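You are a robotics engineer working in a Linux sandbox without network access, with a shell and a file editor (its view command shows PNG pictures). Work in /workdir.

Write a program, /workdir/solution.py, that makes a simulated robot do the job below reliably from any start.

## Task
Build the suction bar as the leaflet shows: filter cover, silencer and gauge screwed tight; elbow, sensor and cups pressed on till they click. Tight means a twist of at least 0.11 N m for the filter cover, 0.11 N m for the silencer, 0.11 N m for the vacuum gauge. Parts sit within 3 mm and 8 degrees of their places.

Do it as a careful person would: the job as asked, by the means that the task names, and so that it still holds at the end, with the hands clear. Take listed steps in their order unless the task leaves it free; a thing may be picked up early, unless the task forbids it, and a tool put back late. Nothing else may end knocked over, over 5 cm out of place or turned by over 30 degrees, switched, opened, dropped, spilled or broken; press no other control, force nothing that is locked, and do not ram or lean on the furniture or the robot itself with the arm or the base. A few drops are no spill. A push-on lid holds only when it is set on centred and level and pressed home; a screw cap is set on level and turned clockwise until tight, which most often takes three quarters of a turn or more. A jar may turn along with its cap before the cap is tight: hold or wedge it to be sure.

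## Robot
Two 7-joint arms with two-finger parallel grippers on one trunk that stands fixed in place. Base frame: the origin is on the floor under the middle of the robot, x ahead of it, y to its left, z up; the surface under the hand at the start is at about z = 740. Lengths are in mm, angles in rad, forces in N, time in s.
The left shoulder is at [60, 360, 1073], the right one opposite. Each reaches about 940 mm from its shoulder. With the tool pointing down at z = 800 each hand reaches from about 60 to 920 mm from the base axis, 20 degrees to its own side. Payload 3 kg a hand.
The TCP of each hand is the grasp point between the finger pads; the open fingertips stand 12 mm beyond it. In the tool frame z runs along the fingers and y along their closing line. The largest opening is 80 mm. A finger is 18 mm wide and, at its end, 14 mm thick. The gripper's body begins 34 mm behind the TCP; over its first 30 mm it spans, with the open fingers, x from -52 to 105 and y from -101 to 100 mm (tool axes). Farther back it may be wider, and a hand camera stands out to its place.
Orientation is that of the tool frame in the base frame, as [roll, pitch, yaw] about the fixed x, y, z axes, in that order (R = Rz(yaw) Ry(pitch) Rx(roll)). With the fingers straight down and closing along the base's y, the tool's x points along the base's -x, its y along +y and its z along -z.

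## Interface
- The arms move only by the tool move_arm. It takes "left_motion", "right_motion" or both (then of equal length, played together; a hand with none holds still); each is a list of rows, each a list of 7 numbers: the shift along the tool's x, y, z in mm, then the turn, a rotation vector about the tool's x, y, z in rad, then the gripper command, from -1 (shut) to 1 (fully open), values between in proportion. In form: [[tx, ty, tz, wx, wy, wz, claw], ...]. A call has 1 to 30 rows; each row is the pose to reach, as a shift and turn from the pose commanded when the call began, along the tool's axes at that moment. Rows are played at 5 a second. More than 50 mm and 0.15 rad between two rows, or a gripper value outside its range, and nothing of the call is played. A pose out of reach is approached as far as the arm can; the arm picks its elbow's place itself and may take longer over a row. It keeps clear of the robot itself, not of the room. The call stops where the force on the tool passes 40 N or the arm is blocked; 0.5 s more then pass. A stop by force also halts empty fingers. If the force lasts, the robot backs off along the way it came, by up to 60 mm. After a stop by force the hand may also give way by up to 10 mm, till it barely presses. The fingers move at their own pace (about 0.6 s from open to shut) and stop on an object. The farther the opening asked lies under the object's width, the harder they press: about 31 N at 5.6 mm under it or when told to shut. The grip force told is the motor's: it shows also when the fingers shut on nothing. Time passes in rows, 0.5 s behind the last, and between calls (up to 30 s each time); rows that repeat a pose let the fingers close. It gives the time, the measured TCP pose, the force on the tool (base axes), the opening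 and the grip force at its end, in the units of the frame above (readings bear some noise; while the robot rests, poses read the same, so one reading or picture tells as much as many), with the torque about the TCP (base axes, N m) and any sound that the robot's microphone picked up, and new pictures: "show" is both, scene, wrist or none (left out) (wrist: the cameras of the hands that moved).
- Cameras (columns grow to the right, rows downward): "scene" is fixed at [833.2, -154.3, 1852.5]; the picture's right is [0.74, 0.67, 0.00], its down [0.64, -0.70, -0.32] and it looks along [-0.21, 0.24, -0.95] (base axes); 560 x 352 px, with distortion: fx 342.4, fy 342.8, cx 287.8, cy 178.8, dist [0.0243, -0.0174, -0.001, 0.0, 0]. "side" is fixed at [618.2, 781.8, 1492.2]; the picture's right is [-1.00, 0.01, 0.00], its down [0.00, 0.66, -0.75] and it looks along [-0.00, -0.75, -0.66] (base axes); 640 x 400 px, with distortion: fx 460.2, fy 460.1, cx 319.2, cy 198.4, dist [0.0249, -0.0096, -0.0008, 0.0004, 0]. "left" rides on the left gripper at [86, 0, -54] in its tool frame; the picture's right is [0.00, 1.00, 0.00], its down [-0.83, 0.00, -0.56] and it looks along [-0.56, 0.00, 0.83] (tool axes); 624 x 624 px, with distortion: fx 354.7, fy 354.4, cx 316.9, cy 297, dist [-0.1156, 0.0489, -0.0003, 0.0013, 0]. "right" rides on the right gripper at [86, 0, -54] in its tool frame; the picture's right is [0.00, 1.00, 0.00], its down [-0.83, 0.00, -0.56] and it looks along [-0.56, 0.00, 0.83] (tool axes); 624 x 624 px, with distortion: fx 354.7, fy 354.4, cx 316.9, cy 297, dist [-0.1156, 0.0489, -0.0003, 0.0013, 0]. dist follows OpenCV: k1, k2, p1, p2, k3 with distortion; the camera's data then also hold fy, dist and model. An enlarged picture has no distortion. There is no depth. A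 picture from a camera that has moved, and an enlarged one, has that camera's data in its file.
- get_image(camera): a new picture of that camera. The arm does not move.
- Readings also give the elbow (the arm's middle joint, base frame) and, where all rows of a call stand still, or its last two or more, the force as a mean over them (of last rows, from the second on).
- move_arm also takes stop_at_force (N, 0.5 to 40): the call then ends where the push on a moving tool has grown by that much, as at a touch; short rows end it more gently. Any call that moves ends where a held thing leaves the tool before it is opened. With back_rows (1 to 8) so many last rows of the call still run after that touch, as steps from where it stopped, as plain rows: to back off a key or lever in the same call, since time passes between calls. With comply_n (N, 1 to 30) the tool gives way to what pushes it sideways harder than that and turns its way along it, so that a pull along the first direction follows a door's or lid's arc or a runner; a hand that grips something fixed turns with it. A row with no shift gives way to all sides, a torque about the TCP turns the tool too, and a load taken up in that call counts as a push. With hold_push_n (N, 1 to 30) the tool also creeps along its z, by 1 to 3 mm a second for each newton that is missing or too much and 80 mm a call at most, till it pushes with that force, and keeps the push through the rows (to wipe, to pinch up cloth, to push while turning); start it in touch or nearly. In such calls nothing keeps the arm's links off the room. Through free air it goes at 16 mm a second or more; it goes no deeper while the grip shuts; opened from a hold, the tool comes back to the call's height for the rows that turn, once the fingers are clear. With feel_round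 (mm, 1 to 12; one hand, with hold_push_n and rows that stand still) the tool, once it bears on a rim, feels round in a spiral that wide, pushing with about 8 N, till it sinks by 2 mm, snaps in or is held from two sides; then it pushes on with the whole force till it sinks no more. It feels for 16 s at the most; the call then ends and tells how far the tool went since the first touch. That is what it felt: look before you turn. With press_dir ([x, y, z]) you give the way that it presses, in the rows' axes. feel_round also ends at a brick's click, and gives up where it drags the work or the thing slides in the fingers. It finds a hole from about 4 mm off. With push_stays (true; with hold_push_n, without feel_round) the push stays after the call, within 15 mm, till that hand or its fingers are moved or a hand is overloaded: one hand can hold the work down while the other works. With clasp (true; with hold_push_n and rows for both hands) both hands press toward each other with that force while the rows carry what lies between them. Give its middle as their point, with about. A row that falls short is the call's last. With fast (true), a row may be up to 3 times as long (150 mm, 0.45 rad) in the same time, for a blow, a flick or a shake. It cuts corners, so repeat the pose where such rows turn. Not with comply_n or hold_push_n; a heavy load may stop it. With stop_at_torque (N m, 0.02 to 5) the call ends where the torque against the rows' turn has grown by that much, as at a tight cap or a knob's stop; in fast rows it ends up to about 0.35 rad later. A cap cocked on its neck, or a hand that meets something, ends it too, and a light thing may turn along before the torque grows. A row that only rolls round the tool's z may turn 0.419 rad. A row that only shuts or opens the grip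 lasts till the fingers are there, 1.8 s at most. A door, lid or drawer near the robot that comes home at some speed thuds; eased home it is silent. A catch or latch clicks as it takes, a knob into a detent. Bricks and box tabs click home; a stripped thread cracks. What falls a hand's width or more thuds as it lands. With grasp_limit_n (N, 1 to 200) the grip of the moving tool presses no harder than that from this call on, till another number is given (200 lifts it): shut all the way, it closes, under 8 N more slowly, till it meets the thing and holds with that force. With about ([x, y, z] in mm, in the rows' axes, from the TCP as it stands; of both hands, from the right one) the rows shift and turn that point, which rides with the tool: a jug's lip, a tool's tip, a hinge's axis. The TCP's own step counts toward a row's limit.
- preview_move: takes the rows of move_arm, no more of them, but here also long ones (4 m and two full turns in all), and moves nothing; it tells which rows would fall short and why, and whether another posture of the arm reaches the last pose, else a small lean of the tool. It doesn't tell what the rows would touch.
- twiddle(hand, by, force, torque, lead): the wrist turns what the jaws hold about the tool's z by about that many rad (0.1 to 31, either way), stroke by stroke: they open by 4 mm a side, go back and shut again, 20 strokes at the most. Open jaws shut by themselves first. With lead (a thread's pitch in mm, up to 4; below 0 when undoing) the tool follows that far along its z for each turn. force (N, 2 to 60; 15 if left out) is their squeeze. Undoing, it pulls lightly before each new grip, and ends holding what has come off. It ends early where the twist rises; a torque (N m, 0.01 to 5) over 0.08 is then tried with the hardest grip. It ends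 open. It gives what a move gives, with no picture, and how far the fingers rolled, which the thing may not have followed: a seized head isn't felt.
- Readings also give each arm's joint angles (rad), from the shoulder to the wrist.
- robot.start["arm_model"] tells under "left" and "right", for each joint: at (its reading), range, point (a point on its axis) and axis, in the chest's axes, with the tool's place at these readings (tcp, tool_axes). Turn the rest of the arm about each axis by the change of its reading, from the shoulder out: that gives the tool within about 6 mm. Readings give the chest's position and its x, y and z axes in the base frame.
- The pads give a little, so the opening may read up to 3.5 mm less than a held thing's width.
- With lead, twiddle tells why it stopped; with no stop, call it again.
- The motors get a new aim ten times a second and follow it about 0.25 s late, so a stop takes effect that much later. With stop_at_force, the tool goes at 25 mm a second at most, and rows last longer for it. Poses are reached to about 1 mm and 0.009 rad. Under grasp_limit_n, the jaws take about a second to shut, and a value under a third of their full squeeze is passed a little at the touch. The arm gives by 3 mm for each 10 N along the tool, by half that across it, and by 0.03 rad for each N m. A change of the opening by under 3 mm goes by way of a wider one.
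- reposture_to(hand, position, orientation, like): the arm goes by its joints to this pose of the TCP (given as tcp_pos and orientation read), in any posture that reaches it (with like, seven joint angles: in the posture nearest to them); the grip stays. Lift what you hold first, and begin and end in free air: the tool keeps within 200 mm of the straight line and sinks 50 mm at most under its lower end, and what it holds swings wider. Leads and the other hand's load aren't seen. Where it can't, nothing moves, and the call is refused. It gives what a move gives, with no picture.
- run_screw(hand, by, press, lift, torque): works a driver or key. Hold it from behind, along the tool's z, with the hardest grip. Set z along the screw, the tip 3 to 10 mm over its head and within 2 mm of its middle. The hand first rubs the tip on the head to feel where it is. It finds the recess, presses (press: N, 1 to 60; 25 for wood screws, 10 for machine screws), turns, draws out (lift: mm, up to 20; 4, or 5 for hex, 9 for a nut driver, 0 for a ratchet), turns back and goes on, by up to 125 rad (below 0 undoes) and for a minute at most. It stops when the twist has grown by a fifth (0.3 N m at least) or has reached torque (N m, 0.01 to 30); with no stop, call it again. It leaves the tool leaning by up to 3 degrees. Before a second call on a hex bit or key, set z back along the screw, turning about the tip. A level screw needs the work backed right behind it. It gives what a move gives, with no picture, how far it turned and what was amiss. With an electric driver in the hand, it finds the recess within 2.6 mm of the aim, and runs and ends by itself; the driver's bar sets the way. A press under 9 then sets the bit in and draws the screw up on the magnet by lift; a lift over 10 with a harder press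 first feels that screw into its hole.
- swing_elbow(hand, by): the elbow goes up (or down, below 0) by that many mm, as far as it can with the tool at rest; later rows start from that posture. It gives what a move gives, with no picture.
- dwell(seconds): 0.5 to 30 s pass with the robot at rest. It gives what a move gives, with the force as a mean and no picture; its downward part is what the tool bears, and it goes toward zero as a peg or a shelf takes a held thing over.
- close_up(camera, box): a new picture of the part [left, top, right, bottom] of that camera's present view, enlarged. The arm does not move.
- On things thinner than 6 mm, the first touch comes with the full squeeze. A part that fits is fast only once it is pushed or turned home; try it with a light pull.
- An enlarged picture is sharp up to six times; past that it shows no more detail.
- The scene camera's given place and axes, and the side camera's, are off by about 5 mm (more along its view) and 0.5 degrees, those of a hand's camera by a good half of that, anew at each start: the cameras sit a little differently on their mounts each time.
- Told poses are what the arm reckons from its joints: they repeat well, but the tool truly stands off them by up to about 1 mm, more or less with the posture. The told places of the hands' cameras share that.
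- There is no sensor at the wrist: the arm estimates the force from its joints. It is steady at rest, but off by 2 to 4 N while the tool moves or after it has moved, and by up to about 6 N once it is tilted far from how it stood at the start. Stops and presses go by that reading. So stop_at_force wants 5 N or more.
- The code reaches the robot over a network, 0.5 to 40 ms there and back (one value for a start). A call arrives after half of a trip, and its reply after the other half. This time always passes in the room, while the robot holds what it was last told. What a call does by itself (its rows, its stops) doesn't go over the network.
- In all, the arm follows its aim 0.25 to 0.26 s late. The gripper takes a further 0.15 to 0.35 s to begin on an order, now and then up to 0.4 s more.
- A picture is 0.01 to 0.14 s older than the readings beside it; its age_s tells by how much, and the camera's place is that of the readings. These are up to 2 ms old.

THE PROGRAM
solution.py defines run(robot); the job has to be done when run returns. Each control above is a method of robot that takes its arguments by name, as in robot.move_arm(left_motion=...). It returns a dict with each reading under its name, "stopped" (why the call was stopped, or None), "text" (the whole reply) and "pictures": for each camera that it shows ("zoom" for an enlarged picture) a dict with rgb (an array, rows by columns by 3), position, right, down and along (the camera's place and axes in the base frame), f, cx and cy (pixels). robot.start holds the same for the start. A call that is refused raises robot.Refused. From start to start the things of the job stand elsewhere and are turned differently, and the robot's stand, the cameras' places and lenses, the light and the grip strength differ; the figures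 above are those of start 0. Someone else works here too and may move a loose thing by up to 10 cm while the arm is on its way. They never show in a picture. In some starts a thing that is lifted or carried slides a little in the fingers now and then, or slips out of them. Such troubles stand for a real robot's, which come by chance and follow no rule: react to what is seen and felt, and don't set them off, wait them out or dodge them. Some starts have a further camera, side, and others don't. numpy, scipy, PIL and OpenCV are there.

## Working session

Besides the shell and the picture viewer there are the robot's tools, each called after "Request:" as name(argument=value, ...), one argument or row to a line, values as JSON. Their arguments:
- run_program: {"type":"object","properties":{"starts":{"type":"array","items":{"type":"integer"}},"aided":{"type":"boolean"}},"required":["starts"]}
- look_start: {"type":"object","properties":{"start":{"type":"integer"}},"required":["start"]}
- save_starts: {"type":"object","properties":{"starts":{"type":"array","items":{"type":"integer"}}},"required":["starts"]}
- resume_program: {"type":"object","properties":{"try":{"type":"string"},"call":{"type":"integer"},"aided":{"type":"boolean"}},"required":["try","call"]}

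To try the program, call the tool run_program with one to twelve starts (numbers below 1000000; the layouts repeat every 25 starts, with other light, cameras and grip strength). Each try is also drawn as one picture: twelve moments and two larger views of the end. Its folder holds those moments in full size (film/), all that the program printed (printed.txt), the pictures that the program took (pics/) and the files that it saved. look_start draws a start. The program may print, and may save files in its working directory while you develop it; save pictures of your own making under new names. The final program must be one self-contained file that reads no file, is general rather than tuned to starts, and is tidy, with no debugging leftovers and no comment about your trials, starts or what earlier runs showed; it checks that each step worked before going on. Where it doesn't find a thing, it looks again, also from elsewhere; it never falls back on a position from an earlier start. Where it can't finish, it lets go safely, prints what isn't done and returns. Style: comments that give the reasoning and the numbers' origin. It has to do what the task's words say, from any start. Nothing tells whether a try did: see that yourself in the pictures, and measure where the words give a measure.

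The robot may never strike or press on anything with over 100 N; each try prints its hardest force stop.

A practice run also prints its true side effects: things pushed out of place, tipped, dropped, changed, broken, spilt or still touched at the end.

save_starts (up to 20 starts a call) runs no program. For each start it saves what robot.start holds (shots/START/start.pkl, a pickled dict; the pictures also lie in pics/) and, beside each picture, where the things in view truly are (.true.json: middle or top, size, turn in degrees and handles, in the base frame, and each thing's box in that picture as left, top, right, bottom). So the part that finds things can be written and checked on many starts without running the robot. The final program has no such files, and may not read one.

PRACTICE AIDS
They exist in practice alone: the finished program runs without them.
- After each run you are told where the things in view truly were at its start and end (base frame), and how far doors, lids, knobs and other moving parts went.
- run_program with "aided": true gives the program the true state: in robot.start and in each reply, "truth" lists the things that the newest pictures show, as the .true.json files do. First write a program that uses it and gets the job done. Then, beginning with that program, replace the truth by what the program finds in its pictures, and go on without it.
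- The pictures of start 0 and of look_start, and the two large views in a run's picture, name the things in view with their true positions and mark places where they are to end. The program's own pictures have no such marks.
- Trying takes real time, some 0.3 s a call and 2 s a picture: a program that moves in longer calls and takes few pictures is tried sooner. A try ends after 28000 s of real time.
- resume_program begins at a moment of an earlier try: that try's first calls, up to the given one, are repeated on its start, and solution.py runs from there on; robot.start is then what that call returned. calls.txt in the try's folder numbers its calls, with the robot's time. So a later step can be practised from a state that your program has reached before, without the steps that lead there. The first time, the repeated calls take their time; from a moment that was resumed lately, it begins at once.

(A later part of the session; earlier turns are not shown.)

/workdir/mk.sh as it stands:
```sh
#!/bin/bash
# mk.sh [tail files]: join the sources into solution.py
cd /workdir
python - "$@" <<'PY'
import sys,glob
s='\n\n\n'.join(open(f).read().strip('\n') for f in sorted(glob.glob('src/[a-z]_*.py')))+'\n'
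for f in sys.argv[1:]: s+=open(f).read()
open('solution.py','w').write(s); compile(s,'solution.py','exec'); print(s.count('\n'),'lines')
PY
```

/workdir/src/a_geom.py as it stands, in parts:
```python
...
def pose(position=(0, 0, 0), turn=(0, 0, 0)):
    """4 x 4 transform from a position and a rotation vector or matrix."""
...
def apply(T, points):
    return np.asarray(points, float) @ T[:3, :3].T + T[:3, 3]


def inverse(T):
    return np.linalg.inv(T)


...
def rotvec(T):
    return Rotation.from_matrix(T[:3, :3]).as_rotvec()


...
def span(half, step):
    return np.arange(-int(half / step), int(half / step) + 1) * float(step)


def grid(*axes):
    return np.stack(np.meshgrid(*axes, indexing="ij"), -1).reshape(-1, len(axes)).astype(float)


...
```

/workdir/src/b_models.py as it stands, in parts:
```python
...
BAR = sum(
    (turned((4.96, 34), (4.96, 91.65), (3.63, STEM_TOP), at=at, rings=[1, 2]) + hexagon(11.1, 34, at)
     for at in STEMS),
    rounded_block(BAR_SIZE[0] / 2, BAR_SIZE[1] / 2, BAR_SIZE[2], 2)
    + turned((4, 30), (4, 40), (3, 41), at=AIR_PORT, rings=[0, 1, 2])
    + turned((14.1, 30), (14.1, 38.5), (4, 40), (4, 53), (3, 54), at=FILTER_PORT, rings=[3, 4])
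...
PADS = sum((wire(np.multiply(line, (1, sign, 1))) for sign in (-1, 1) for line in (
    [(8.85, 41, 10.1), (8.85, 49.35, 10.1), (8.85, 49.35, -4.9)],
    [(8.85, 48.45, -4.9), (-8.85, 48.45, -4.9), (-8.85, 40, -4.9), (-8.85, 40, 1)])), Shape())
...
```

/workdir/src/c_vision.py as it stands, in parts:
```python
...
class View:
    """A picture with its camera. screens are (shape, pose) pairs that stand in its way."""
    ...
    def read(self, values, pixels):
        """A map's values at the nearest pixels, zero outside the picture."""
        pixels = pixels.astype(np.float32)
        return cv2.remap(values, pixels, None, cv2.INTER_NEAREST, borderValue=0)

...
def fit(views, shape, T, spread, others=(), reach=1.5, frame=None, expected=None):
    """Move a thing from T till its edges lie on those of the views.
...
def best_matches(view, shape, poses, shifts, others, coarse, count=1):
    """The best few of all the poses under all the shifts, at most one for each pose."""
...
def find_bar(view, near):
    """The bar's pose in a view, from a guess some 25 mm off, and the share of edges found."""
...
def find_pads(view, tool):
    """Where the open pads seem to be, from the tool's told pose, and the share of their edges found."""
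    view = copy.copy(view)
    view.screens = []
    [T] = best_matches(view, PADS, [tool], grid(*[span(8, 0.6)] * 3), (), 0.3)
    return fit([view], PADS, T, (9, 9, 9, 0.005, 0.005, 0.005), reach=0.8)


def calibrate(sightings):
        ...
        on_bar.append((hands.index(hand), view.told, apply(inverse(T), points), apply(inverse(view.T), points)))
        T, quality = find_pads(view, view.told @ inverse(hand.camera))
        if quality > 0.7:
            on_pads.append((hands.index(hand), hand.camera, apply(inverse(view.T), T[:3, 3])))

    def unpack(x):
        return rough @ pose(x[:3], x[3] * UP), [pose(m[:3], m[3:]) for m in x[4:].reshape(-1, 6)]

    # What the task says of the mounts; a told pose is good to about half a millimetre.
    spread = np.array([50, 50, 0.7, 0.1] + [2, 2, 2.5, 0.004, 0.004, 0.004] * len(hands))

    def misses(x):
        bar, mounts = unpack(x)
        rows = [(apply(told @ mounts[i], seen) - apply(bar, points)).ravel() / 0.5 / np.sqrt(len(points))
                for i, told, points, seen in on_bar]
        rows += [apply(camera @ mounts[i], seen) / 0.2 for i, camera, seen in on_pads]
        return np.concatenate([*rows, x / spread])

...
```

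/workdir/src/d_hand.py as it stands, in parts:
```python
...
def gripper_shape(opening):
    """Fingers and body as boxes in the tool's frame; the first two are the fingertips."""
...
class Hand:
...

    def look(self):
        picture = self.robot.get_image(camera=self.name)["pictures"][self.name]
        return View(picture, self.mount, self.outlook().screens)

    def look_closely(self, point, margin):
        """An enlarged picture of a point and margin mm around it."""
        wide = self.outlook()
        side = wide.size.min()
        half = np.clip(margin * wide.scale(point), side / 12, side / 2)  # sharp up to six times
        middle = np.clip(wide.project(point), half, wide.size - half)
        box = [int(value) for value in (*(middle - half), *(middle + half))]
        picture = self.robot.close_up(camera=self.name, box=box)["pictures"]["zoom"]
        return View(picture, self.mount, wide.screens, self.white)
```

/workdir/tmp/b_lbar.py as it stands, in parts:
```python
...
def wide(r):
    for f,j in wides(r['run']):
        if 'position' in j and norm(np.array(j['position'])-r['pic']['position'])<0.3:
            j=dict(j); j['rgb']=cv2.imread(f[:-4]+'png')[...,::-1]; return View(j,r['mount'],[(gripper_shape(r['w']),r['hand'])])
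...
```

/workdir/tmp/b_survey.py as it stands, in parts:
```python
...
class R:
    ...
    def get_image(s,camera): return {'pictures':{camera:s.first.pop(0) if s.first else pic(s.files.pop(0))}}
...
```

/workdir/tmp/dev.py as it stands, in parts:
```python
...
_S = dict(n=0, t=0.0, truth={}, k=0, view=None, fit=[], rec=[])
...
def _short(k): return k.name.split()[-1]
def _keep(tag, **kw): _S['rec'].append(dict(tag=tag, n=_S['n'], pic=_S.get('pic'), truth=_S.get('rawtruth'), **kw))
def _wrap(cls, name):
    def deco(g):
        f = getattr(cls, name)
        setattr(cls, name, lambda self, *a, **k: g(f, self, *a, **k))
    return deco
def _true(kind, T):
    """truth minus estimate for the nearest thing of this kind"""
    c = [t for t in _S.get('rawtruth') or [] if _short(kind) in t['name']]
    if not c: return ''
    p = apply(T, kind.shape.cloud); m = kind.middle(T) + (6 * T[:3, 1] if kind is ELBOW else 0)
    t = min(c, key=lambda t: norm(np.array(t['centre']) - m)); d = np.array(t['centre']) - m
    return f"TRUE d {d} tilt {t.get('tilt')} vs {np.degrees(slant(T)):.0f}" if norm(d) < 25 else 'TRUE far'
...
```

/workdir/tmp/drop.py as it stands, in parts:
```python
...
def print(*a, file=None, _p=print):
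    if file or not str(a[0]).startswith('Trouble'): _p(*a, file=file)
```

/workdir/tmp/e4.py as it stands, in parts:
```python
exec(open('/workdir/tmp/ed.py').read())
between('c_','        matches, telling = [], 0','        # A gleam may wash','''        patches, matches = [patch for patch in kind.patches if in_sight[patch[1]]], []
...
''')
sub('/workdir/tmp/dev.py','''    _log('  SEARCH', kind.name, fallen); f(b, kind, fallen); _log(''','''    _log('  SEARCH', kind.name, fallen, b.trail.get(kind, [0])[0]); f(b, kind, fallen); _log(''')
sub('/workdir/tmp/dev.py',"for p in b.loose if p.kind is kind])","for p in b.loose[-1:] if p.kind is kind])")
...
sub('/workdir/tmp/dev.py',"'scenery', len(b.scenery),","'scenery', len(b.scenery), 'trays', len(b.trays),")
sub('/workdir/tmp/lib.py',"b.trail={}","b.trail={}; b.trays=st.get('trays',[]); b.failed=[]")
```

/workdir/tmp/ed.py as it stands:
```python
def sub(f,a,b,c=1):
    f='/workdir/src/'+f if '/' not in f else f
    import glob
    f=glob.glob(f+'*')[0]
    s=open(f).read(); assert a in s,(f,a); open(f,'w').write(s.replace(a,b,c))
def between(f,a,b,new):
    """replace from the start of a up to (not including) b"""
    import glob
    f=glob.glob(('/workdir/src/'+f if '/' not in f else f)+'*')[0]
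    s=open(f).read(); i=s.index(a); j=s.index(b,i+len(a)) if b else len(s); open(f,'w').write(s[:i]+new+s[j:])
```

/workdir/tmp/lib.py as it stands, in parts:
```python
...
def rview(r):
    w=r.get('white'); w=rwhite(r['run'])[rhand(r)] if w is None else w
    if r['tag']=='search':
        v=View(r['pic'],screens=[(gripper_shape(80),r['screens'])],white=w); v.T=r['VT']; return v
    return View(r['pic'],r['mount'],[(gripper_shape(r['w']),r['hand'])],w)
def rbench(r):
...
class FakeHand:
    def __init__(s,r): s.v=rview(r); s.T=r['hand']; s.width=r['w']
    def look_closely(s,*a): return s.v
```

```bash
cd /workdir && cat > tmp/t_noise.py <<'EOF'
exec(open('/workdir/tmp/lib.py').read())
out,am=pickle.load(open('runs/024_start28/n.pkl','rb')); rows=[]
N=np.mean([inverse(T)@View(p).told for A,T,p,*_ in out],0); N=pose((86,0,-54),Rotation.from_matrix(N[:3,:3]).as_matrix()); print(np.degrees(rotvec(N)),N[:3,2].round(4).tolist())
B0,_=find_bar(View(out[0][2],screens=[(gripper_shape(80),out[0][1])]),pose((810,50,740)))
for A,T,p,t2,j in out:
    v=View(p,screens=[(gripper_shape(80),T)]); C=v.told@inverse(N)
    [G]=best_matches(v,BAR,[B0],grid(*[span(3,.5)]*3),(),.4); B,q=fit([v],BAR,G,(3,3,3,1e-5,1e-5,1e-5),(),1.)
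    P=B0@inverse(B)@C
    rows.append(np.r_[(T-A)[:3,3],(C-A)[:3,3],(P-A)[:3,3],(P-T)[:3,3],(P-C)[:3,3],(C-T)[:3,3]])
rows=np.array(rows); print('T-A | C-A | P-A | P-T | P-C | C-T'); np.set_printoptions(precision=1); print(rows[:14]); np.set_printoptions(precision=2); print(rows.mean(0)); print(rows.std(0))
EOF
python tmp/t_noise.py
```

```text
[-26.82 -26.7   87.07] [-0.5616, 0.0013, 0.8274]
T-A | C-A | P-A | P-T | P-C | C-T
[[ 0.3 -0.   0.3 -0.   0.5 -0.5 -0.   0.5 -0.5 -0.3  0.6 -0.9 -0.   0.   0.  -0.3  0.6 -0.9]
 [-0.  -0.5 -0.2 -0.2 -0.2 -1.1 -0.4  0.7 -1.2 -0.3  1.2 -1.  -0.1  0.9 -0.1 -0.2  0.4 -0.9]
 [-0.3 -0.4  0.3 -0.5 -0.2 -0.7 -0.5  0.1 -0.6 -0.2  0.4 -0.9  0.   0.2  0.1 -0.2  0.2 -1. ]
 [-0.2  0.2  1.  -0.3  0.8  0.  -0.5  0.5 -0.9 -0.3  0.4 -1.9 -0.2 -0.3 -0.9 -0.1  0.7 -0.9]
 [ 0.  -0.3 -0.3 -0.2  0.1 -1.5  0.3  0.3 -0.3  0.3  0.6 -0.1  0.5  0.2  1.2 -0.2  0.4 -1.2]
 [ 0.4 -0.4  1.  -0.4  0.5 -0.1 -0.3 -0.5 -0.8 -0.6 -0.1 -1.8  0.1 -1.1 -0.7 -0.7  0.9 -1.1]
 [-0.3  0.4  0.2 -0.4  0.6 -0.7 -0.3  0.9 -0.9  0.   0.4 -1.1  0.1  0.2 -0.3 -0.1  0.2 -0.8]
 [-0.1  0.1  0.8 -0.4  0.4 -0.3 -0.5  0.3 -0.5 -0.3  0.3 -1.2 -0.1 -0.1 -0.2 -0.3  0.4 -1. ]
 [-0.4  0.3 -0.1 -0.5  0.6 -1.  -0.6  0.5 -1.3 -0.2  0.3 -1.2 -0.1 -0.  -0.3 -0.1  0.3 -0.9]
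 [ 0.1 -0.2 -0.1  0.1  0.2 -0.9  0.1  0.4 -1.1 -0.1  0.5 -0.9  0.   0.1 -0.2 -0.1  0.4 -0.7]
 [ 0.7  0.5  0.3  0.1  0.9 -0.5  0.4  0.8 -0.4 -0.3  0.3 -0.7  0.3 -0.1  0.1 -0.6  0.4 -0.8]
 [ 0.4  0.1  0.3  0.4  0.6 -0.5 -0.1 -0.1 -0.7 -0.5 -0.2 -0.9 -0.5 -0.7 -0.1 -0.   0.5 -0.8]
 [ 0.3 -0.3 -0.2 -0.1  0.3 -0.9  0.   0.2 -1.2 -0.2  0.5 -1.   0.2 -0.1 -0.2 -0.4  0.6 -0.7]
 [-0.   0.2  0.1 -0.   0.3 -0.5 -0.2  0.5 -1.3 -0.2  0.3 -1.4 -0.1  0.2 -0.8 -0.   0.  -0.6]]
[ 0.21  0.11  0.14 -0.09  0.54 -0.7  -0.08  0.52 -0.81 -0.29  0.41 -0.95  0.02 -0.01 -0.11 -0.31  0.42 -0.84]
[0.31 0.38 0.39 0.26 0.38 0.41 0.33 0.46 0.39 0.24 0.39 0.55 0.27 0.46 0.63 0.17 0.17 0.2 ]
```

```bash
cd /workdir && cat > tmp/e5.py <<'EOF'
exec(open('/workdir/tmp/ed.py').read())
between('d_','    def look(self):','    def look_closely','''    def view(self, picture, white=None):
        # The told places of camera and tool err differently, by up to 1 mm; what counts is the tool's.
        outlook = self.outlook()
        return View({**picture, "position": apply(self.T, self.camera[:3, 3])}, self.mount, outlook.screens, white)

    def look(self):
        return self.view(self.robot.get_image(camera=self.name)["pictures"][self.name])

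''')
sub('d_','''        picture = self.robot.close_up(camera=self.name, box=box)["pictures"]["zoom"]
        return View(picture, self.mount, wide.screens, self.white)''','''        return self.view(self.robot.close_up(camera=self.name, box=box)["pictures"]["zoom"], self.white)''')
sub('d_','''        outlook = self.outlook()
        return View({**picture, "position": apply(self.T, self.camera[:3, 3])}, self.mount, outlook.screens, white)''','''        picture = {**picture, "position": apply(self.T, self.camera[:3, 3])}
        return View(picture, self.mount, self.outlook().screens, white)''')
sub('c_','''    [T] = best_matches(view, PADS, [tool], grid(*[span(8, 0.6)] * 3), (), 0.3)''','''    shifts = grid(span(9, 0.6), span(9, 0.6), span(14, 1)) @ view.T[:3, :3].T
    [T] = best_matches(view, PADS, [tool], shifts, (), 0.3)''')
sub('c_','''    # What the task says of the mounts; a told pose is good to about half a millimetre.
    spread = np.array([50, 50, 0.7, 0.1] + [2, 2, 2.5, 0.004''','''    # What the task says of the mounts; a told pose is good to about half a millimetre.
    spread = np.array([50, 50, 0.7, 0.1] + [2, 2, 4, 0.004''')
sub('/workdir/tmp/lib.py',"    return View(r['pic'],r['mount'],[(gripper_shape(r['w']),r['hand'])],w)","    v=View(r['pic'],r['mount'],[(gripper_shape(r['w']),r['hand'])],w); v.T=r.get('VT',v.T); return v")
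sub('/workdir/tmp/dev.py',"pic=_S.get('pic'), truth=_S.get('rawtruth'), **kw))","pic=_S.get('pic'), truth=_S.get('rawtruth'), **{'VT': _S.get('VT'), **kw}))")
sub('/workdir/tmp/dev.py',"def _true(kind, T):","@_wrap(Hand, 'view')\ndef _(f, h, *a):\n    v = f(h, *a); _S['VT'] = v.T; return v\ndef _true(kind, T):")
EOF
python tmp/e5.py; ./mk.sh tmp/dev.py tmp/drop.py; python tmp/b_survey.py '023_start28' | cut -c1-150|head -4; df -h /workdir | tail -1
```

```text
1946 lines
/023_start28 36s [809.87  49.42 738.96] 0.0019 missing ['spring'] 2496
    right [ 0.3  -1.37 -8.32] [ 0.   -0.23 -0.05]
    left [ 0.82  0.58 -1.25] [0.07 0.18 0.07]
    err [0.9 1.  0.8 1.  1.1 1.1 0.9 2.2 2.5 1.7 1.5 1.2 1.8 1.7 2.3]
/dev/vda        252G  3.8G   78G   5% /
```

Request:
run_program(
  starts=[32,33,34,35,36,37,39,40,42,43],
  aided=true,
)

```text
start 32: the program ran to its end; ended at 1580 s after 757 calls; force stops 0; side effects: none; picture: runs/025_start32/film.png
truly, at the start (base frame, mm): coil spring middle [738.0, 325.0, 763.0], turned -70.0 degrees; brass bush middle [756.0, 276.0, 757.0], turned -70.0 degrees; coil spring middle [781.0, 341.0, 763.0], turned -70.0 degrees; brass bush middle [799.0, 292.0, 757.0], turned -70.0 degrees; coil spring middle [825.0, 356.0, 763.0], turned -70.0 degrees; brass bush middle [842.0, 307.0, 757.0], turned -70.0 degrees; coil spring middle [868.0, 372.0, 763.0], turned -70.0 degrees; brass bush middle [886.0, 323.0, 757.0], turned -70.0 degrees; white filter middle [663.0, 105.0, 761.0], turned -89.0 degrees; ejector cartridge middle [666.0, -15.0, 766.0], turned -89.0 degrees; suction cup middle [836.0, -223.0, 765.0], turned -86.0 degrees; suction cup middle [925.0, -217.0, 765.0], turned -86.0 degrees; suction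 cup middle [841.0, -300.0, 765.0], turned -86.0 degrees; suction cup middle [931.0, -294.0, 765.0], turned -86.0 degrees; air elbow middle [662.0, 171.0, 763.0], turned -89.0 degrees; filter cover middle [665.0, 45.0, 769.0], turned -89.0 degrees
truly, at the end (base frame, mm): coil spring middle [834.0, 186.0, 789.0], turned -81.0 degrees; brass bush middle [834.0, 186.0, 813.0], turned -121.0 degrees; coil spring middle [834.0, 95.0, 789.0], turned -89.0 degrees; brass bush middle [834.0, 95.0, 813.0], turned -80.0 degrees; coil spring middle [835.0, 5.0, 789.0], turned -100.0 degrees; brass bush middle [834.0, 4.0, 813.0], turned -70.0 degrees; coil spring middle [767.0, -49.0, 778.0], turned -125.0 degrees; brass bush middle [886.0, 323.0, 757.0], turned -70.0 degrees; white filter middle [788.0, 132.0, 793.0], turned -79.0 degrees; ejector cartridge middle [788.0, 50.0, 788.0], turned -134.0 degrees; suction cup middle [834.0, 5.0, 840.0], turned -106.0 degrees; suction cup middle [834.0, 186.0, 840.0], turned -46.0 degrees; suction cup middle [834.0, 95.0, 840.0], turned -56.0 degrees; suction cup middle [931.0, -294.0, 765.0], turned -86.0 degrees; air elbow middle [788.0, 206.0, 785.0], turned -90.0 degrees; filter cover middle [788.0, 132.0, 792.0], turned -28.0 degrees
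Not fitted: bush, cup.

start 33: the program ran to its end; ended at 1832 s after 728 calls; force stops 8, the hardest at 48 N; side effects: none; picture: runs/025_start33/film.png
truly, at the start (base frame, mm): coil spring middle [666.0, 378.0, 763.0], turned -84.0 degrees; brass bush middle [671.0, 326.0, 757.0], turned -84.0 degrees; coil spring middle [711.0, 383.0, 763.0], turned -84.0 degrees; brass bush middle [717.0, 331.0, 757.0], turned -84.0 degrees; coil spring middle [757.0, 388.0, 763.0], turned -84.0 degrees; brass bush middle [763.0, 336.0, 757.0], turned -84.0 degrees; coil spring middle [803.0, 393.0, 763.0], turned -84.0 degrees; brass bush middle [809.0, 341.0, 757.0], turned -84.0 degrees; white filter middle [677.0, 159.0, 761.0], turned -84.0 degrees; ejector cartridge middle [690.0, 40.0, 766.0], turned -84.0 degrees; suction cup middle [735.0, -259.0, 765.0], turned -86.0 degrees; suction cup middle [825.0, -252.0, 765.0], turned -86.0 degrees; suction cup middle [741.0, -336.0, 765.0], turned -86.0 degrees; suction cup middle [830.0, -330.0, 765.0], turned -86.0 degrees; air elbow middle [669.0, 224.0, 763.0], turned -84.0 degrees; filter cover middle [683.0, 99.0, 769.0], turned -84.0 degrees
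truly, at the end (base frame, mm): coil spring middle [834.0, 185.0, 789.0], turned -93.0 degrees; brass bush middle [834.0, 186.0, 813.0], turned -94.0 degrees; coil spring middle [835.0, 96.0, 789.0], turned -119.0 degrees; brass bush middle [834.0, 95.0, 813.0], turned -121.0 degrees; coil spring middle [834.0, 5.0, 789.0], turned -113.0 degrees; brass bush middle [821.0, 62.0, 779.0], turned -101.0 degrees; coil spring middle [834.0, -86.0, 789.0], turned -115.0 degrees; brass bush middle [834.0, 5.0, 813.0], turned -94.0 degrees; white filter middle [788.0, 132.0, 793.0], turned 79.0 degrees; ejector cartridge middle [788.0, 50.0, 788.0], turned -84.0 degrees; suction cup middle [834.0, 95.0, 840.0], turned -121.0 degrees; suction cup middle [834.0, 186.0, 840.0], turned -46.0 degrees; suction cup middle [834.0, 5.0, 840.0], turned -66.0 degrees; suction cup middle [830.0, -330.0, 765.0], turned -86.0 degrees; air elbow middle [788.0, 206.0, 785.0], turned -90.0 degrees; filter cover middle [788.0, 132.0, 792.0], turned -41.0 degrees
Not fitted: cup.

start 34: the program ran to its end; ended at 1887 s after 675 calls; force stops 0; side effects: none; picture: runs/025_start34/film.png
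truly, at the start (base frame, mm): coil spring middle [667.0, 421.0, 763.0], turned -109.0 degrees; brass bush middle [650.0, 372.0, 757.0], turned -109.0 degrees; coil spring middle [711.0, 406.0, 763.0], turned -109.0 degrees; brass bush middle [693.0, 357.0, 757.0], turned -109.0 degrees; coil spring middle [754.0, 391.0, 763.0], turned -109.0 degrees; brass bush middle [737.0, 342.0, 757.0], turned -109.0 degrees; coil spring middle [797.0, 376.0, 763.0], turned -109.0 degrees; brass bush middle [780.0, 326.0, 757.0], turned -109.0 degrees; white filter middle [712.0, 178.0, 761.0], turned -92.0 degrees; ejector cartridge middle [709.0, 58.0, 766.0], turned -92.0 degrees; suction cup middle [781.0, -219.0, 765.0], turned -91.0 degrees; suction cup middle [871.0, -221.0, 765.0], turned -91.0 degrees; suction cup middle [780.0, -297.0, 765.0], turned -91.0 degrees; suction cup middle [870.0, -299.0, 765.0], turned -91.0 degrees; air elbow middle [714.0, 244.0, 763.0], turned -92.0 degrees; filter cover middle [710.0, 118.0, 769.0], turned -92.0 degrees
truly, at the end (base frame, mm): coil spring middle [833.0, 186.0, 789.0], turned -129.0 degrees; brass bush middle [834.0, -86.0, 813.0], turned 128.0 degrees; coil spring middle [834.0, 95.0, 789.0], turned -128.0 degrees; brass bush middle [834.0, 185.0, 813.0], turned -119.0 degrees; coil spring middle [835.0, 5.0, 789.0], turned -119.0 degrees; brass bush middle [834.0, 95.0, 813.0], turned -130.0 degrees; coil spring middle [834.0, -86.0, 789.0], turned 130.0 degrees; brass bush middle [834.0, 4.0, 813.0], turned -129.0 degrees; white filter middle [788.0, 131.0, 793.0], turned -122.0 degrees; ejector cartridge middle [788.0, 50.0, 788.0], turned -84.0 degrees; suction cup middle [840.0, -205.0, 765.0], turned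 -125.0 degrees; suction cup middle [834.0, 95.0, 840.0], turned -23.0 degrees; suction cup middle [918.0, -180.0, 757.0], turned 57.0 degrees; suction cup middle [834.0, 185.0, 840.0], turned 168.0 degrees; air elbow middle [788.0, 206.0, 785.0], turned -91.0 degrees; filter cover middle [788.0, 132.0, 792.0], turned -58.0 degrees
The suction bar is built.

start 35: the program ran to its end; ended at 1955 s after 1091 calls; force stops 2, the hardest at 40 N; side effects: none; picture: runs/025_start35/film.png
truly, at the start (base frame, mm): coil spring middle [765.0, 359.0, 763.0], turned -90.0 degrees; brass bush middle [765.0, 307.0, 757.0], turned -90.0 degrees; coil spring middle [811.0, 359.0, 763.0], turned -90.0 degrees; brass bush middle [811.0, 307.0, 757.0], turned -90.0 degrees; coil spring middle [857.0, 359.0, 763.0], turned -90.0 degrees; brass bush middle [857.0, 307.0, 757.0], turned -90.0 degrees; coil spring middle [903.0, 359.0, 763.0], turned -90.0 degrees; brass bush middle [903.0, 307.0, 757.0], turned -90.0 degrees; white filter middle [666.0, 161.0, 761.0], turned -97.0 degrees; ejector cartridge middle [651.0, 42.0, 766.0], turned -97.0 degrees; suction cup middle [657.0, -243.0, 765.0], turned -90.0 degrees; suction cup middle [747.0, -242.0, 765.0], turned -90.0 degrees; suction cup middle [658.0, -321.0, 765.0], turned -90.0 degrees; suction cup middle [748.0, -320.0, 765.0], turned -90.0 degrees; air elbow middle [674.0, 227.0, 763.0], turned -97.0 degrees; filter cover middle [658.0, 102.0, 769.0], turned -97.0 degrees
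truly, at the end (base frame, mm): coil spring middle [834.0, 185.0, 789.0], turned -100.0 degrees; brass bush middle [834.0, 186.0, 813.0], turned -99.0 degrees; coil spring middle [834.0, 95.0, 789.0], turned 100.0 degrees; brass bush middle [834.0, 95.0, 813.0], turned -100.0 degrees; coil spring middle [907.0, 134.0, 748.0], turned 23.0 degrees; brass bush middle [834.0, -86.0, 813.0], turned -120.0 degrees; coil spring middle [833.0, -86.0, 789.0], turned -120.0 degrees; brass bush middle [903.0, 307.0, 757.0], turned -90.0 degrees; white filter middle [788.0, 132.0, 793.0], turned -127.0 degrees; ejector cartridge middle [788.0, 50.0, 788.0], turned 10.0 degrees; suction cup middle [622.0, -253.0, 762.0], turned -100.0 degrees; suction cup middle [711.0, 9.0, 779.0], turned 154.0 degrees; suction cup middle [658.0, -321.0, 765.0], turned -90.0 degrees; suction cup middle [730.0, 1.0, 760.0], turned -173.0 degrees; air elbow middle [788.0, 206.0, 785.0], turned -90.0 degrees; filter cover middle [788.0, 132.0, 792.0], turned -55.0 degrees
Not fitted: bush, cup.

start 36: the program ran to its end; ended at 1082 s after 633 calls; force stops 0; side effects: none; picture: runs/025_start36/film.png
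truly, at the start (base frame, mm): coil spring middle [736.0, 424.0, 763.0], turned -116.0 degrees; brass bush middle [713.0, 377.0, 757.0], turned -116.0 degrees; coil spring middle [777.0, 403.0, 763.0], turned -116.0 degrees; brass bush middle [754.0, 357.0, 757.0], turned -116.0 degrees; coil spring middle [818.0, 383.0, 763.0], turned -116.0 degrees; brass bush middle [795.0, 336.0, 757.0], turned -116.0 degrees; coil spring middle [859.0, 363.0, 763.0], turned -116.0 degrees; brass bush middle [836.0, 316.0, 757.0], turned -116.0 degrees; white filter middle [665.0, 154.0, 761.0], turned -104.0 degrees; ejector cartridge middle [637.0, 37.0, 766.0], turned -104.0 degrees; suction cup middle [668.0, -234.0, 765.0], turned -95.0 degrees; suction cup middle [757.0, -242.0, 765.0], turned -95.0 degrees; suction cup middle [661.0, -312.0, 765.0], turned -95.0 degrees; suction cup middle [750.0, -320.0, 765.0], turned -95.0 degrees; air elbow middle [681.0, 218.0, 763.0], turned -104.0 degrees; filter cover middle [651.0, 96.0, 769.0], turned -104.0 degrees
truly, at the end (base frame, mm): coil spring middle [834.0, 186.0, 789.0], turned -136.0 degrees; brass bush middle [834.0, 185.0, 813.0], turned -105.0 degrees; coil spring middle [835.0, 95.0, 789.0], turned -136.0 degrees; brass bush middle [834.0, 95.0, 813.0], turned -149.0 degrees; coil spring middle [834.0, -86.0, 789.0], turned -133.0 degrees; brass bush middle [834.0, 5.0, 813.0], turned -136.0 degrees; coil spring middle [835.0, 5.0, 789.0], turned -138.0 degrees; brass bush middle [834.0, -86.0, 813.0], turned -146.0 degrees; white filter middle [788.0, 133.0, 793.0], turned -125.0 degrees; ejector cartridge middle [788.0, 50.0, 788.0], turned -151.0 degrees; suction cup middle [847.0, -24.0, 787.0],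 turned -113.0 degrees; suction cup middle [834.0, 186.0, 840.0], turned -61.0 degrees; suction cup middle [834.0, -86.0, 840.0], turned -65.0 degrees; suction cup middle [834.0, 95.0, 840.0], turned -16.0 degrees; air elbow middle [788.0, 206.0, 785.0], turned -90.0 degrees; filter cover middle [788.0, 132.0, 792.0], turned 100.0 degrees
The suction bar is built.

start 37: the program did not end by itself; ended at 582 s after 347 calls; force stops 0; side effects: bar cup is still touched; picture: runs/025_start37/film.png
truly, at the start (base frame, mm): coil spring middle [686.0, 402.0, 763.0], turned -104.0 degrees; brass bush middle [673.0, 352.0, 757.0], turned -104.0 degrees; coil spring middle [730.0, 391.0, 763.0], turned -104.0 degrees; brass bush middle [717.0, 341.0, 757.0], turned -104.0 degrees; coil spring middle [775.0, 379.0, 763.0], turned -104.0 degrees; brass bush middle [762.0, 329.0, 757.0], turned -104.0 degrees; coil spring middle [820.0, 368.0, 763.0], turned -104.0 degrees; brass bush middle [807.0, 318.0, 757.0], turned -104.0 degrees; white filter middle [641.0, 164.0, 761.0], turned -96.0 degrees; ejector cartridge middle [628.0, 45.0, 766.0], turned -96.0 degrees; suction cup middle [710.0, -245.0, 765.0], turned -111.0 degrees; suction cup middle [794.0, -277.0, 765.0], turned -111.0 degrees; suction cup middle [682.0, -318.0, 765.0], turned -111.0 degrees; suction cup middle [766.0, -350.0, 765.0], turned -111.0 degrees; air elbow middle [648.0, 230.0, 763.0], turned -96.0 degrees; filter cover middle [635.0, 105.0, 769.0], turned -96.0 degrees
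truly, at the end (base frame, mm): coil spring middle [834.0, 185.0, 789.0], turned -125.0 degrees; brass bush middle [834.0, 186.0, 813.0], turned -115.0 degrees; coil spring middle [834.0, 95.0, 789.0], turned -125.0 degrees; brass bush middle [834.0, 95.0, 813.0], turned -127.0 degrees; coil spring middle [834.0, 5.0, 789.0], turned -125.0 degrees; brass bush middle [834.0, 5.0, 813.0], turned -124.0 degrees; coil spring middle [834.0, -85.0, 789.0], turned -135.0 degrees; brass bush middle [834.0, -86.0, 813.0], turned -135.0 degrees; white filter middle [647.0, 140.0, 761.0], turned -167.0 degrees; ejector cartridge middle [788.0, 50.0, 788.0], turned -76.0 degrees; suction cup middle [710.0, -245.0, 765.0], turned -111.0 degrees; suction cup middle [794.0, -277.0, 765.0], turned -111.0 degrees; suction cup middle [834.0, -85.0, 859.0], turned -91.0 degrees; suction cup middle [766.0, -350.0, 765.0], turned -111.0 degrees; air elbow middle [788.0, 206.0, 785.0], turned -90.0 degrees; filter cover middle [635.0, 105.0, 769.0], turned -96.0 degrees

start 39: the program ran to its end; ended at 1273 s after 676 calls; force stops 0; side effects: bar ejector on the floor; picture: runs/025_start39/film.png
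truly, at the start (base frame, mm): coil spring middle [630.0, 360.0, 763.0], turned -90.0 degrees; brass bush middle [630.0, 308.0, 757.0], turned -90.0 degrees; coil spring middle [676.0, 360.0, 763.0], turned -90.0 degrees; brass bush middle [676.0, 308.0, 757.0], turned -90.0 degrees; coil spring middle [722.0, 361.0, 763.0], turned -90.0 degrees; brass bush middle [722.0, 309.0, 757.0], turned -90.0 degrees; coil spring middle [768.0, 361.0, 763.0], turned -90.0 degrees; brass bush middle [768.0, 309.0, 757.0], turned -90.0 degrees; white filter middle [670.0, 176.0, 761.0], turned -91.0 degrees; ejector cartridge middle [668.0, 56.0, 766.0], turned -91.0 degrees; suction cup middle [745.0, -232.0, 765.0], turned -104.0 degrees; suction cup middle [832.0, -254.0, 765.0], turned -104.0 degrees; suction cup middle [725.0, -307.0, 765.0], turned -104.0 degrees; suction cup middle [813.0, -330.0, 765.0], turned -104.0 degrees; air elbow middle [670.0, 242.0, 763.0], turned -91.0 degrees; filter cover middle [669.0, 116.0, 769.0], turned -91.0 degrees
truly, at the end (base frame, mm): coil spring middle [717.0, 262.0, 748.0], turned 45.0 degrees; brass bush middle [834.0, 96.0, 813.0], turned -109.0 degrees; coil spring middle [833.0, 95.0, 789.0], turned -110.0 degrees; brass bush middle [834.0, 5.0, 813.0], turned -130.0 degrees; coil spring middle [833.0, 5.0, 789.0], turned -117.0 degrees; brass bush middle [834.0, -85.0, 813.0], turned -140.0 degrees; coil spring middle [834.0, -86.0, 789.0], turned -119.0 degrees; brass bush middle [768.0, 309.0, 757.0], turned -90.0 degrees; white filter middle [788.0, 132.0, 793.0], turned -122.0 degrees; ejector cartridge middle [986.0, -107.0, 6.0], turned -92.0 degrees; suction cup middle [834.0, 5.0, 840.0], turned -95.0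 degrees; suction cup middle [833.0, -254.0, 765.0], turned -109.0 degrees; suction cup middle [834.0, -86.0, 840.0], turned -95.0 degrees; suction cup middle [853.0, -174.0, 757.0], turned 155.0 degrees; air elbow middle [788.0, 206.0, 785.0], turned -90.0 degrees; filter cover middle [788.0, 132.0, 792.0], turned 113.0 degrees
Not fitted: bush, silencer, cup.

start 40: the program ran to its end; ended at 1286 s after 671 calls; force stops 0; side effects: none; picture: runs/025_start40/film.png
truly, at the start (base frame, mm): coil spring middle [770.0, 427.0, 763.0], turned -116.0 degrees; brass bush middle [747.0, 380.0, 757.0], turned -116.0 degrees; coil spring middle [811.0, 407.0, 763.0], turned -116.0 degrees; brass bush middle [789.0, 360.0, 757.0], turned -116.0 degrees; coil spring middle [853.0, 387.0, 763.0], turned -116.0 degrees; brass bush middle [830.0, 340.0, 757.0], turned -116.0 degrees; coil spring middle [894.0, 367.0, 763.0], turned -116.0 degrees; brass bush middle [872.0, 320.0, 757.0], turned -116.0 degrees; white filter middle [654.0, 112.0, 761.0], turned -88.0 degrees; ejector cartridge middle [658.0, -8.0, 766.0], turned -88.0 degrees; suction cup middle [780.0, -212.0, 765.0], turned -103.0 degrees; suction cup middle [868.0, -232.0, 765.0], turned -103.0 degrees; suction cup middle [763.0, -288.0, 765.0], turned -103.0 degrees; suction cup middle [851.0, -308.0, 765.0], turned -103.0 degrees; air elbow middle [652.0, 178.0, 763.0], turned -88.0 degrees; filter cover middle [656.0, 52.0, 769.0], turned -88.0 degrees
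truly, at the end (base frame, mm): coil spring middle [834.0, 186.0, 789.0], turned -134.0 degrees; brass bush middle [716.0, 0.0, 750.0], turned 10.0 degrees; coil spring middle [834.0, 95.0, 789.0], turned -136.0 degrees; brass bush middle [834.0, 95.0, 813.0], turned -135.0 degrees; coil spring middle [835.0, -86.0, 789.0], turned -177.0 degrees; brass bush middle [834.0, 5.0, 813.0], turned -137.0 degrees; coil spring middle [834.0, 4.0, 789.0], turned -136.0 degrees; brass bush middle [834.0, -86.0, 813.0], turned 169.0 degrees; white filter middle [788.0, 132.0, 793.0], turned -69.0 degrees; ejector cartridge middle [694.0, 48.0, 746.0], turned -12.0 degrees; suction cup middle [834.0, 4.0, 840.0], turned -93.0 degrees; suction cup middle [868.0, -232.0, 765.0], turned -103.0 degrees; suction cup middle [834.0, -86.0, 840.0], turned -63.0 degrees; suction cup middle [834.0, 95.0, 840.0], turned -3.0 degrees; air elbow middle [788.0, 206.0, 785.0], turned -90.0 degrees; filter cover middle [788.0, 132.0, 792.0], turned -45.0 degrees
Not fitted: silencer, cup.

start 42: the program ran to its end; ended at 1711 s after 822 calls; force stops 4, the hardest at 57 N; side effects: none; picture: runs/025_start42/film.png
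truly, at the start (base frame, mm): coil spring middle [687.0, 402.0, 763.0], turned -82.0 degrees; brass bush middle [694.0, 350.0, 757.0], turned -82.0 degrees; coil spring middle [733.0, 408.0, 763.0], turned -82.0 degrees; brass bush middle [740.0, 356.0, 757.0], turned -82.0 degrees; coil spring middle [779.0, 414.0, 763.0], turned -82.0 degrees; brass bush middle [786.0, 362.0, 757.0], turned -82.0 degrees; coil spring middle [824.0, 420.0, 763.0], turned -82.0 degrees; brass bush middle [831.0, 368.0, 757.0], turned -82.0 degrees; white filter middle [636.0, 151.0, 761.0], turned -86.0 degrees; ejector cartridge middle [644.0, 32.0, 766.0], turned -86.0 degrees; suction cup middle [779.0, -190.0, 765.0], turned -112.0 degrees; suction cup middle [862.0, -224.0, 765.0], turned -112.0 degrees; suction cup middle [750.0, -263.0, 765.0], turned -112.0 degrees; suction cup middle [833.0, -296.0, 765.0], turned -112.0 degrees; air elbow middle [631.0, 217.0, 763.0], turned -86.0 degrees; filter cover middle [640.0, 92.0, 769.0], turned -86.0 degrees
truly, at the end (base frame, mm): coil spring middle [834.0, 185.0, 789.0], turned -102.0 degrees; brass bush middle [834.0, 186.0, 813.0], turned -92.0 degrees; coil spring middle [834.0, 95.0, 789.0], turned -104.0 degrees; brass bush middle [834.0, 95.0, 813.0], turned -115.0 degrees; coil spring middle [835.0, -86.0, 789.0], turned -108.0 degrees; brass bush middle [834.0, 4.0, 813.0], turned -101.0 degrees; coil spring middle [834.0, 4.0, 789.0], turned -112.0 degrees; brass bush middle [834.0, -85.0, 813.0], turned -122.0 degrees; white filter middle [788.0, 132.0, 793.0], turned -86.0 degrees; ejector cartridge middle [788.0, 50.0, 788.0], turned -76.0 degrees; suction cup middle [834.0, 5.0, 840.0], turned -101.0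 degrees; suction cup middle [718.0, 13.0, 757.0], turned -116.0 degrees; suction cup middle [727.0, -24.0, 757.0], turned 64.0 degrees; suction cup middle [917.0, 37.0, 757.0], turned 127.0 degrees; air elbow middle [788.0, 206.0, 785.0], turned -90.0 degrees; filter cover middle [788.0, 132.0, 792.0], turned 41.0 degrees
The suction bar is built.

start 43: the program ran to its end; ended at 1040 s after 608 calls; force stops 0; side effects: none; picture: runs/025_start43/film.png
truly, at the start (base frame, mm): coil spring middle [755.0, 363.0, 763.0], turned -89.0 degrees; brass bush middle [756.0, 311.0, 757.0], turned -89.0 degrees; coil spring middle [801.0, 363.0, 763.0], turned -89.0 degrees; brass bush middle [802.0, 311.0, 757.0], turned -89.0 degrees; coil spring middle [847.0, 364.0, 763.0], turned -89.0 degrees; brass bush middle [848.0, 312.0, 757.0], turned -89.0 degrees; coil spring middle [893.0, 364.0, 763.0], turned -89.0 degrees; brass bush middle [894.0, 312.0, 757.0], turned -89.0 degrees; white filter middle [618.0, 205.0, 761.0], turned -82.0 degrees; ejector cartridge middle [634.0, 86.0, 766.0], turned -82.0 degrees; suction cup middle [702.0, -199.0, 765.0], turned -105.0 degrees; suction cup middle [789.0, -222.0, 765.0], turned -105.0 degrees; suction cup middle [682.0, -274.0, 765.0], turned -105.0 degrees; suction cup middle [769.0, -297.0, 765.0], turned -105.0 degrees; air elbow middle [609.0, 271.0, 763.0], turned -82.0 degrees; filter cover middle [626.0, 146.0, 769.0], turned -82.0 degrees
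truly, at the end (base frame, mm): coil spring middle [834.0, 186.0, 789.0], turned -99.0 degrees; brass bush middle [834.0, 186.0, 813.0], turned -99.0 degrees; coil spring middle [834.0, 96.0, 789.0], turned -110.0 degrees; brass bush middle [834.0, 95.0, 813.0], turned -109.0 degrees; coil spring middle [834.0, 5.0, 789.0], turned -117.0 degrees; brass bush middle [834.0, 5.0, 813.0], turned -109.0 degrees; coil spring middle [834.0, -86.0, 789.0], turned -123.0 degrees; brass bush middle [834.0, -85.0, 813.0], turned -160.0 degrees; white filter middle [788.0, 132.0, 793.0], turned -80.0 degrees; ejector cartridge middle [698.0, -10.0, 746.0], turned -169.0 degrees; suction cup middle [834.0, 5.0, 840.0], turned -95.0 degrees; suction cup middle [703.0, -2.0, 763.0], turned -68.0 degrees; suction cup middle [834.0, -86.0, 840.0], turned -95.0 degrees; suction cup middle [834.0, 95.0, 840.0], turned -5.0 degrees; air elbow middle [788.0, 206.0, 785.0], turned -90.0 degrees; filter cover middle [788.0, 132.0, 792.0], turned -82.0 degrees
Not fitted: silencer.
```

```bash
cd /workdir && ls && wc -l src/* && cat mk.sh && python tmp/sum.py '025*' | cut -c1-220 | head -120
```

```text
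mk.sh
pics
runs
shots
solution.py
src
start0
tmp
  242 src/a_geom.py
  202 src/b_models.py
  434 src/c_vision.py
  197 src/d_hand.py
  178 src/e_plan.py
  238 src/f_bench.py
  290 src/g_job.py
 1781 total
#!/bin/bash
# mk.sh [tail files]: join the sources into solution.py
cd /workdir
python - "$@" <<'PY'
import sys,glob
s='\n\n\n'.join(open(f).read().strip('\n') for f in sorted(glob.glob('src/[a-z]_*.py')))+'\n'
for f in sys.argv[1:]: s+=open(f).read()
open('solution.py','w').write(s); compile(s,'solution.py','exec'); print(s.count('\n'),'lines')
PY
025_32 snaps 5 ND cpu 539 76:T 79:S-springF0.41 81:S-springF0.04 223:GAVEUP 291:THUD 293:T 308:down 310:R-cartridge0.00 310:ERR-R-cartridge[7. 5.4 -12.7] 310:T 316:T 322:T 328:T 334:T 346:B0.66 360:THUD 362:T 431:T 446:R
025_33 snaps 5 ND cpu 717 50:T 93:T 100:R-spring0.00 100:T 162:T 186:STOP(the force on the tool passed) 186:T 195:R-bush0.50 197:STOP(the force on the tool passed) 197:T 209:STOP(the force on the tool passed) 209:T 218:R
025_34 snaps 4 ND cpu 729 32:T 90:H-spring0.71 90:T 95:down 98:R-spring0.49 98:ERR-R-spring[0.5 0.6 2.6] 121:T 124:S-bushF0.20 126:S-bushF0.22 212:T 244:feel 292:THUD 294:T 342:T 354:R-gauge0.33 354:T 374:T 377:T 390:R-g
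025_35 snaps 1 ND cpu 570 47:T 62:R-spring0.51 85:T 88:S-springF0.37 90:S-springF0.12 114:T 116:T 118:T 120:T 122:T 124:T 126:T 128:T 130:T 130:GAVEUP 132:R-spring0.50 154:T 226:THUD 228:T 243:down 256:down 267:down 344:
025_36 snaps 5 ND cpu 248 39:R-spring0.51 52:S-springT0.49 61:T 86:T 100:H-spring0.71 100:ERR-H-spring[0.5 0.2 3.4] 106:S-springF0.00 115:STOP(the held thing left the tool) 115:T 149:T 161:T 220:T 236:down 313:THUD 315:T
025_37 snaps 2  0 93:T 164:THUD 166:T 169:S-filterF0.16 171:S-filterF0.24 173:T 175:T 177:T 179:T 181:T 183:T 185:T 187:T 189:T 189:GAVEUP 198:T 210:T 315:feel
025_39 snaps 4 ND cpu 462 32:T 35:S-springF0.13 37:S-springF0.02 170:GAVEUP 283:THUD, THUD 285:T 432:GAVEUP 445:down 577:R-elbow0.49 585:T 590:down 592:R-elbow0.20 651:T 655:T 657:T 659:T 661:T 663:T 667:R-cup0.34 667:ER
025_40 snaps 4 ND cpu 307 32:T 59:T 65:R-spring0.49 78:S-springT0.54 89:down 115:T 118:S-bushF0.13 120:S-bushF0.19 140:down 147:ERR-H-bush[-0.7 -0.3 -2.6] 147:T 148:ERR-H-bush[-0.8 -0.7 -3.9] 164:down 171:ERR-H-bush[-7.1
025_42 snaps 3 ND cpu 414 66:T 69:S-springF0.10 71:S-springF0.11 75:R-spring0.47 129:T 207:T 210:S-coverF0.92 271:THUD 273:T 289:down 294:R-silencer0.00 294:T 305:H-silencer0.59 309:STOP(the force on the tool passed) 310
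025_43 snaps 5 ND cpu 226 55:R-spring0.52 83:S-springT0.53 107:T 165:T 194:T 209:down 222:down 234:down 245:down 257:down 268:down 279:down 291:down 302:down 302:GAVEUP 311:T 314:S-coverF0.80 316:S-coverF0.74 376:THUD 37
```

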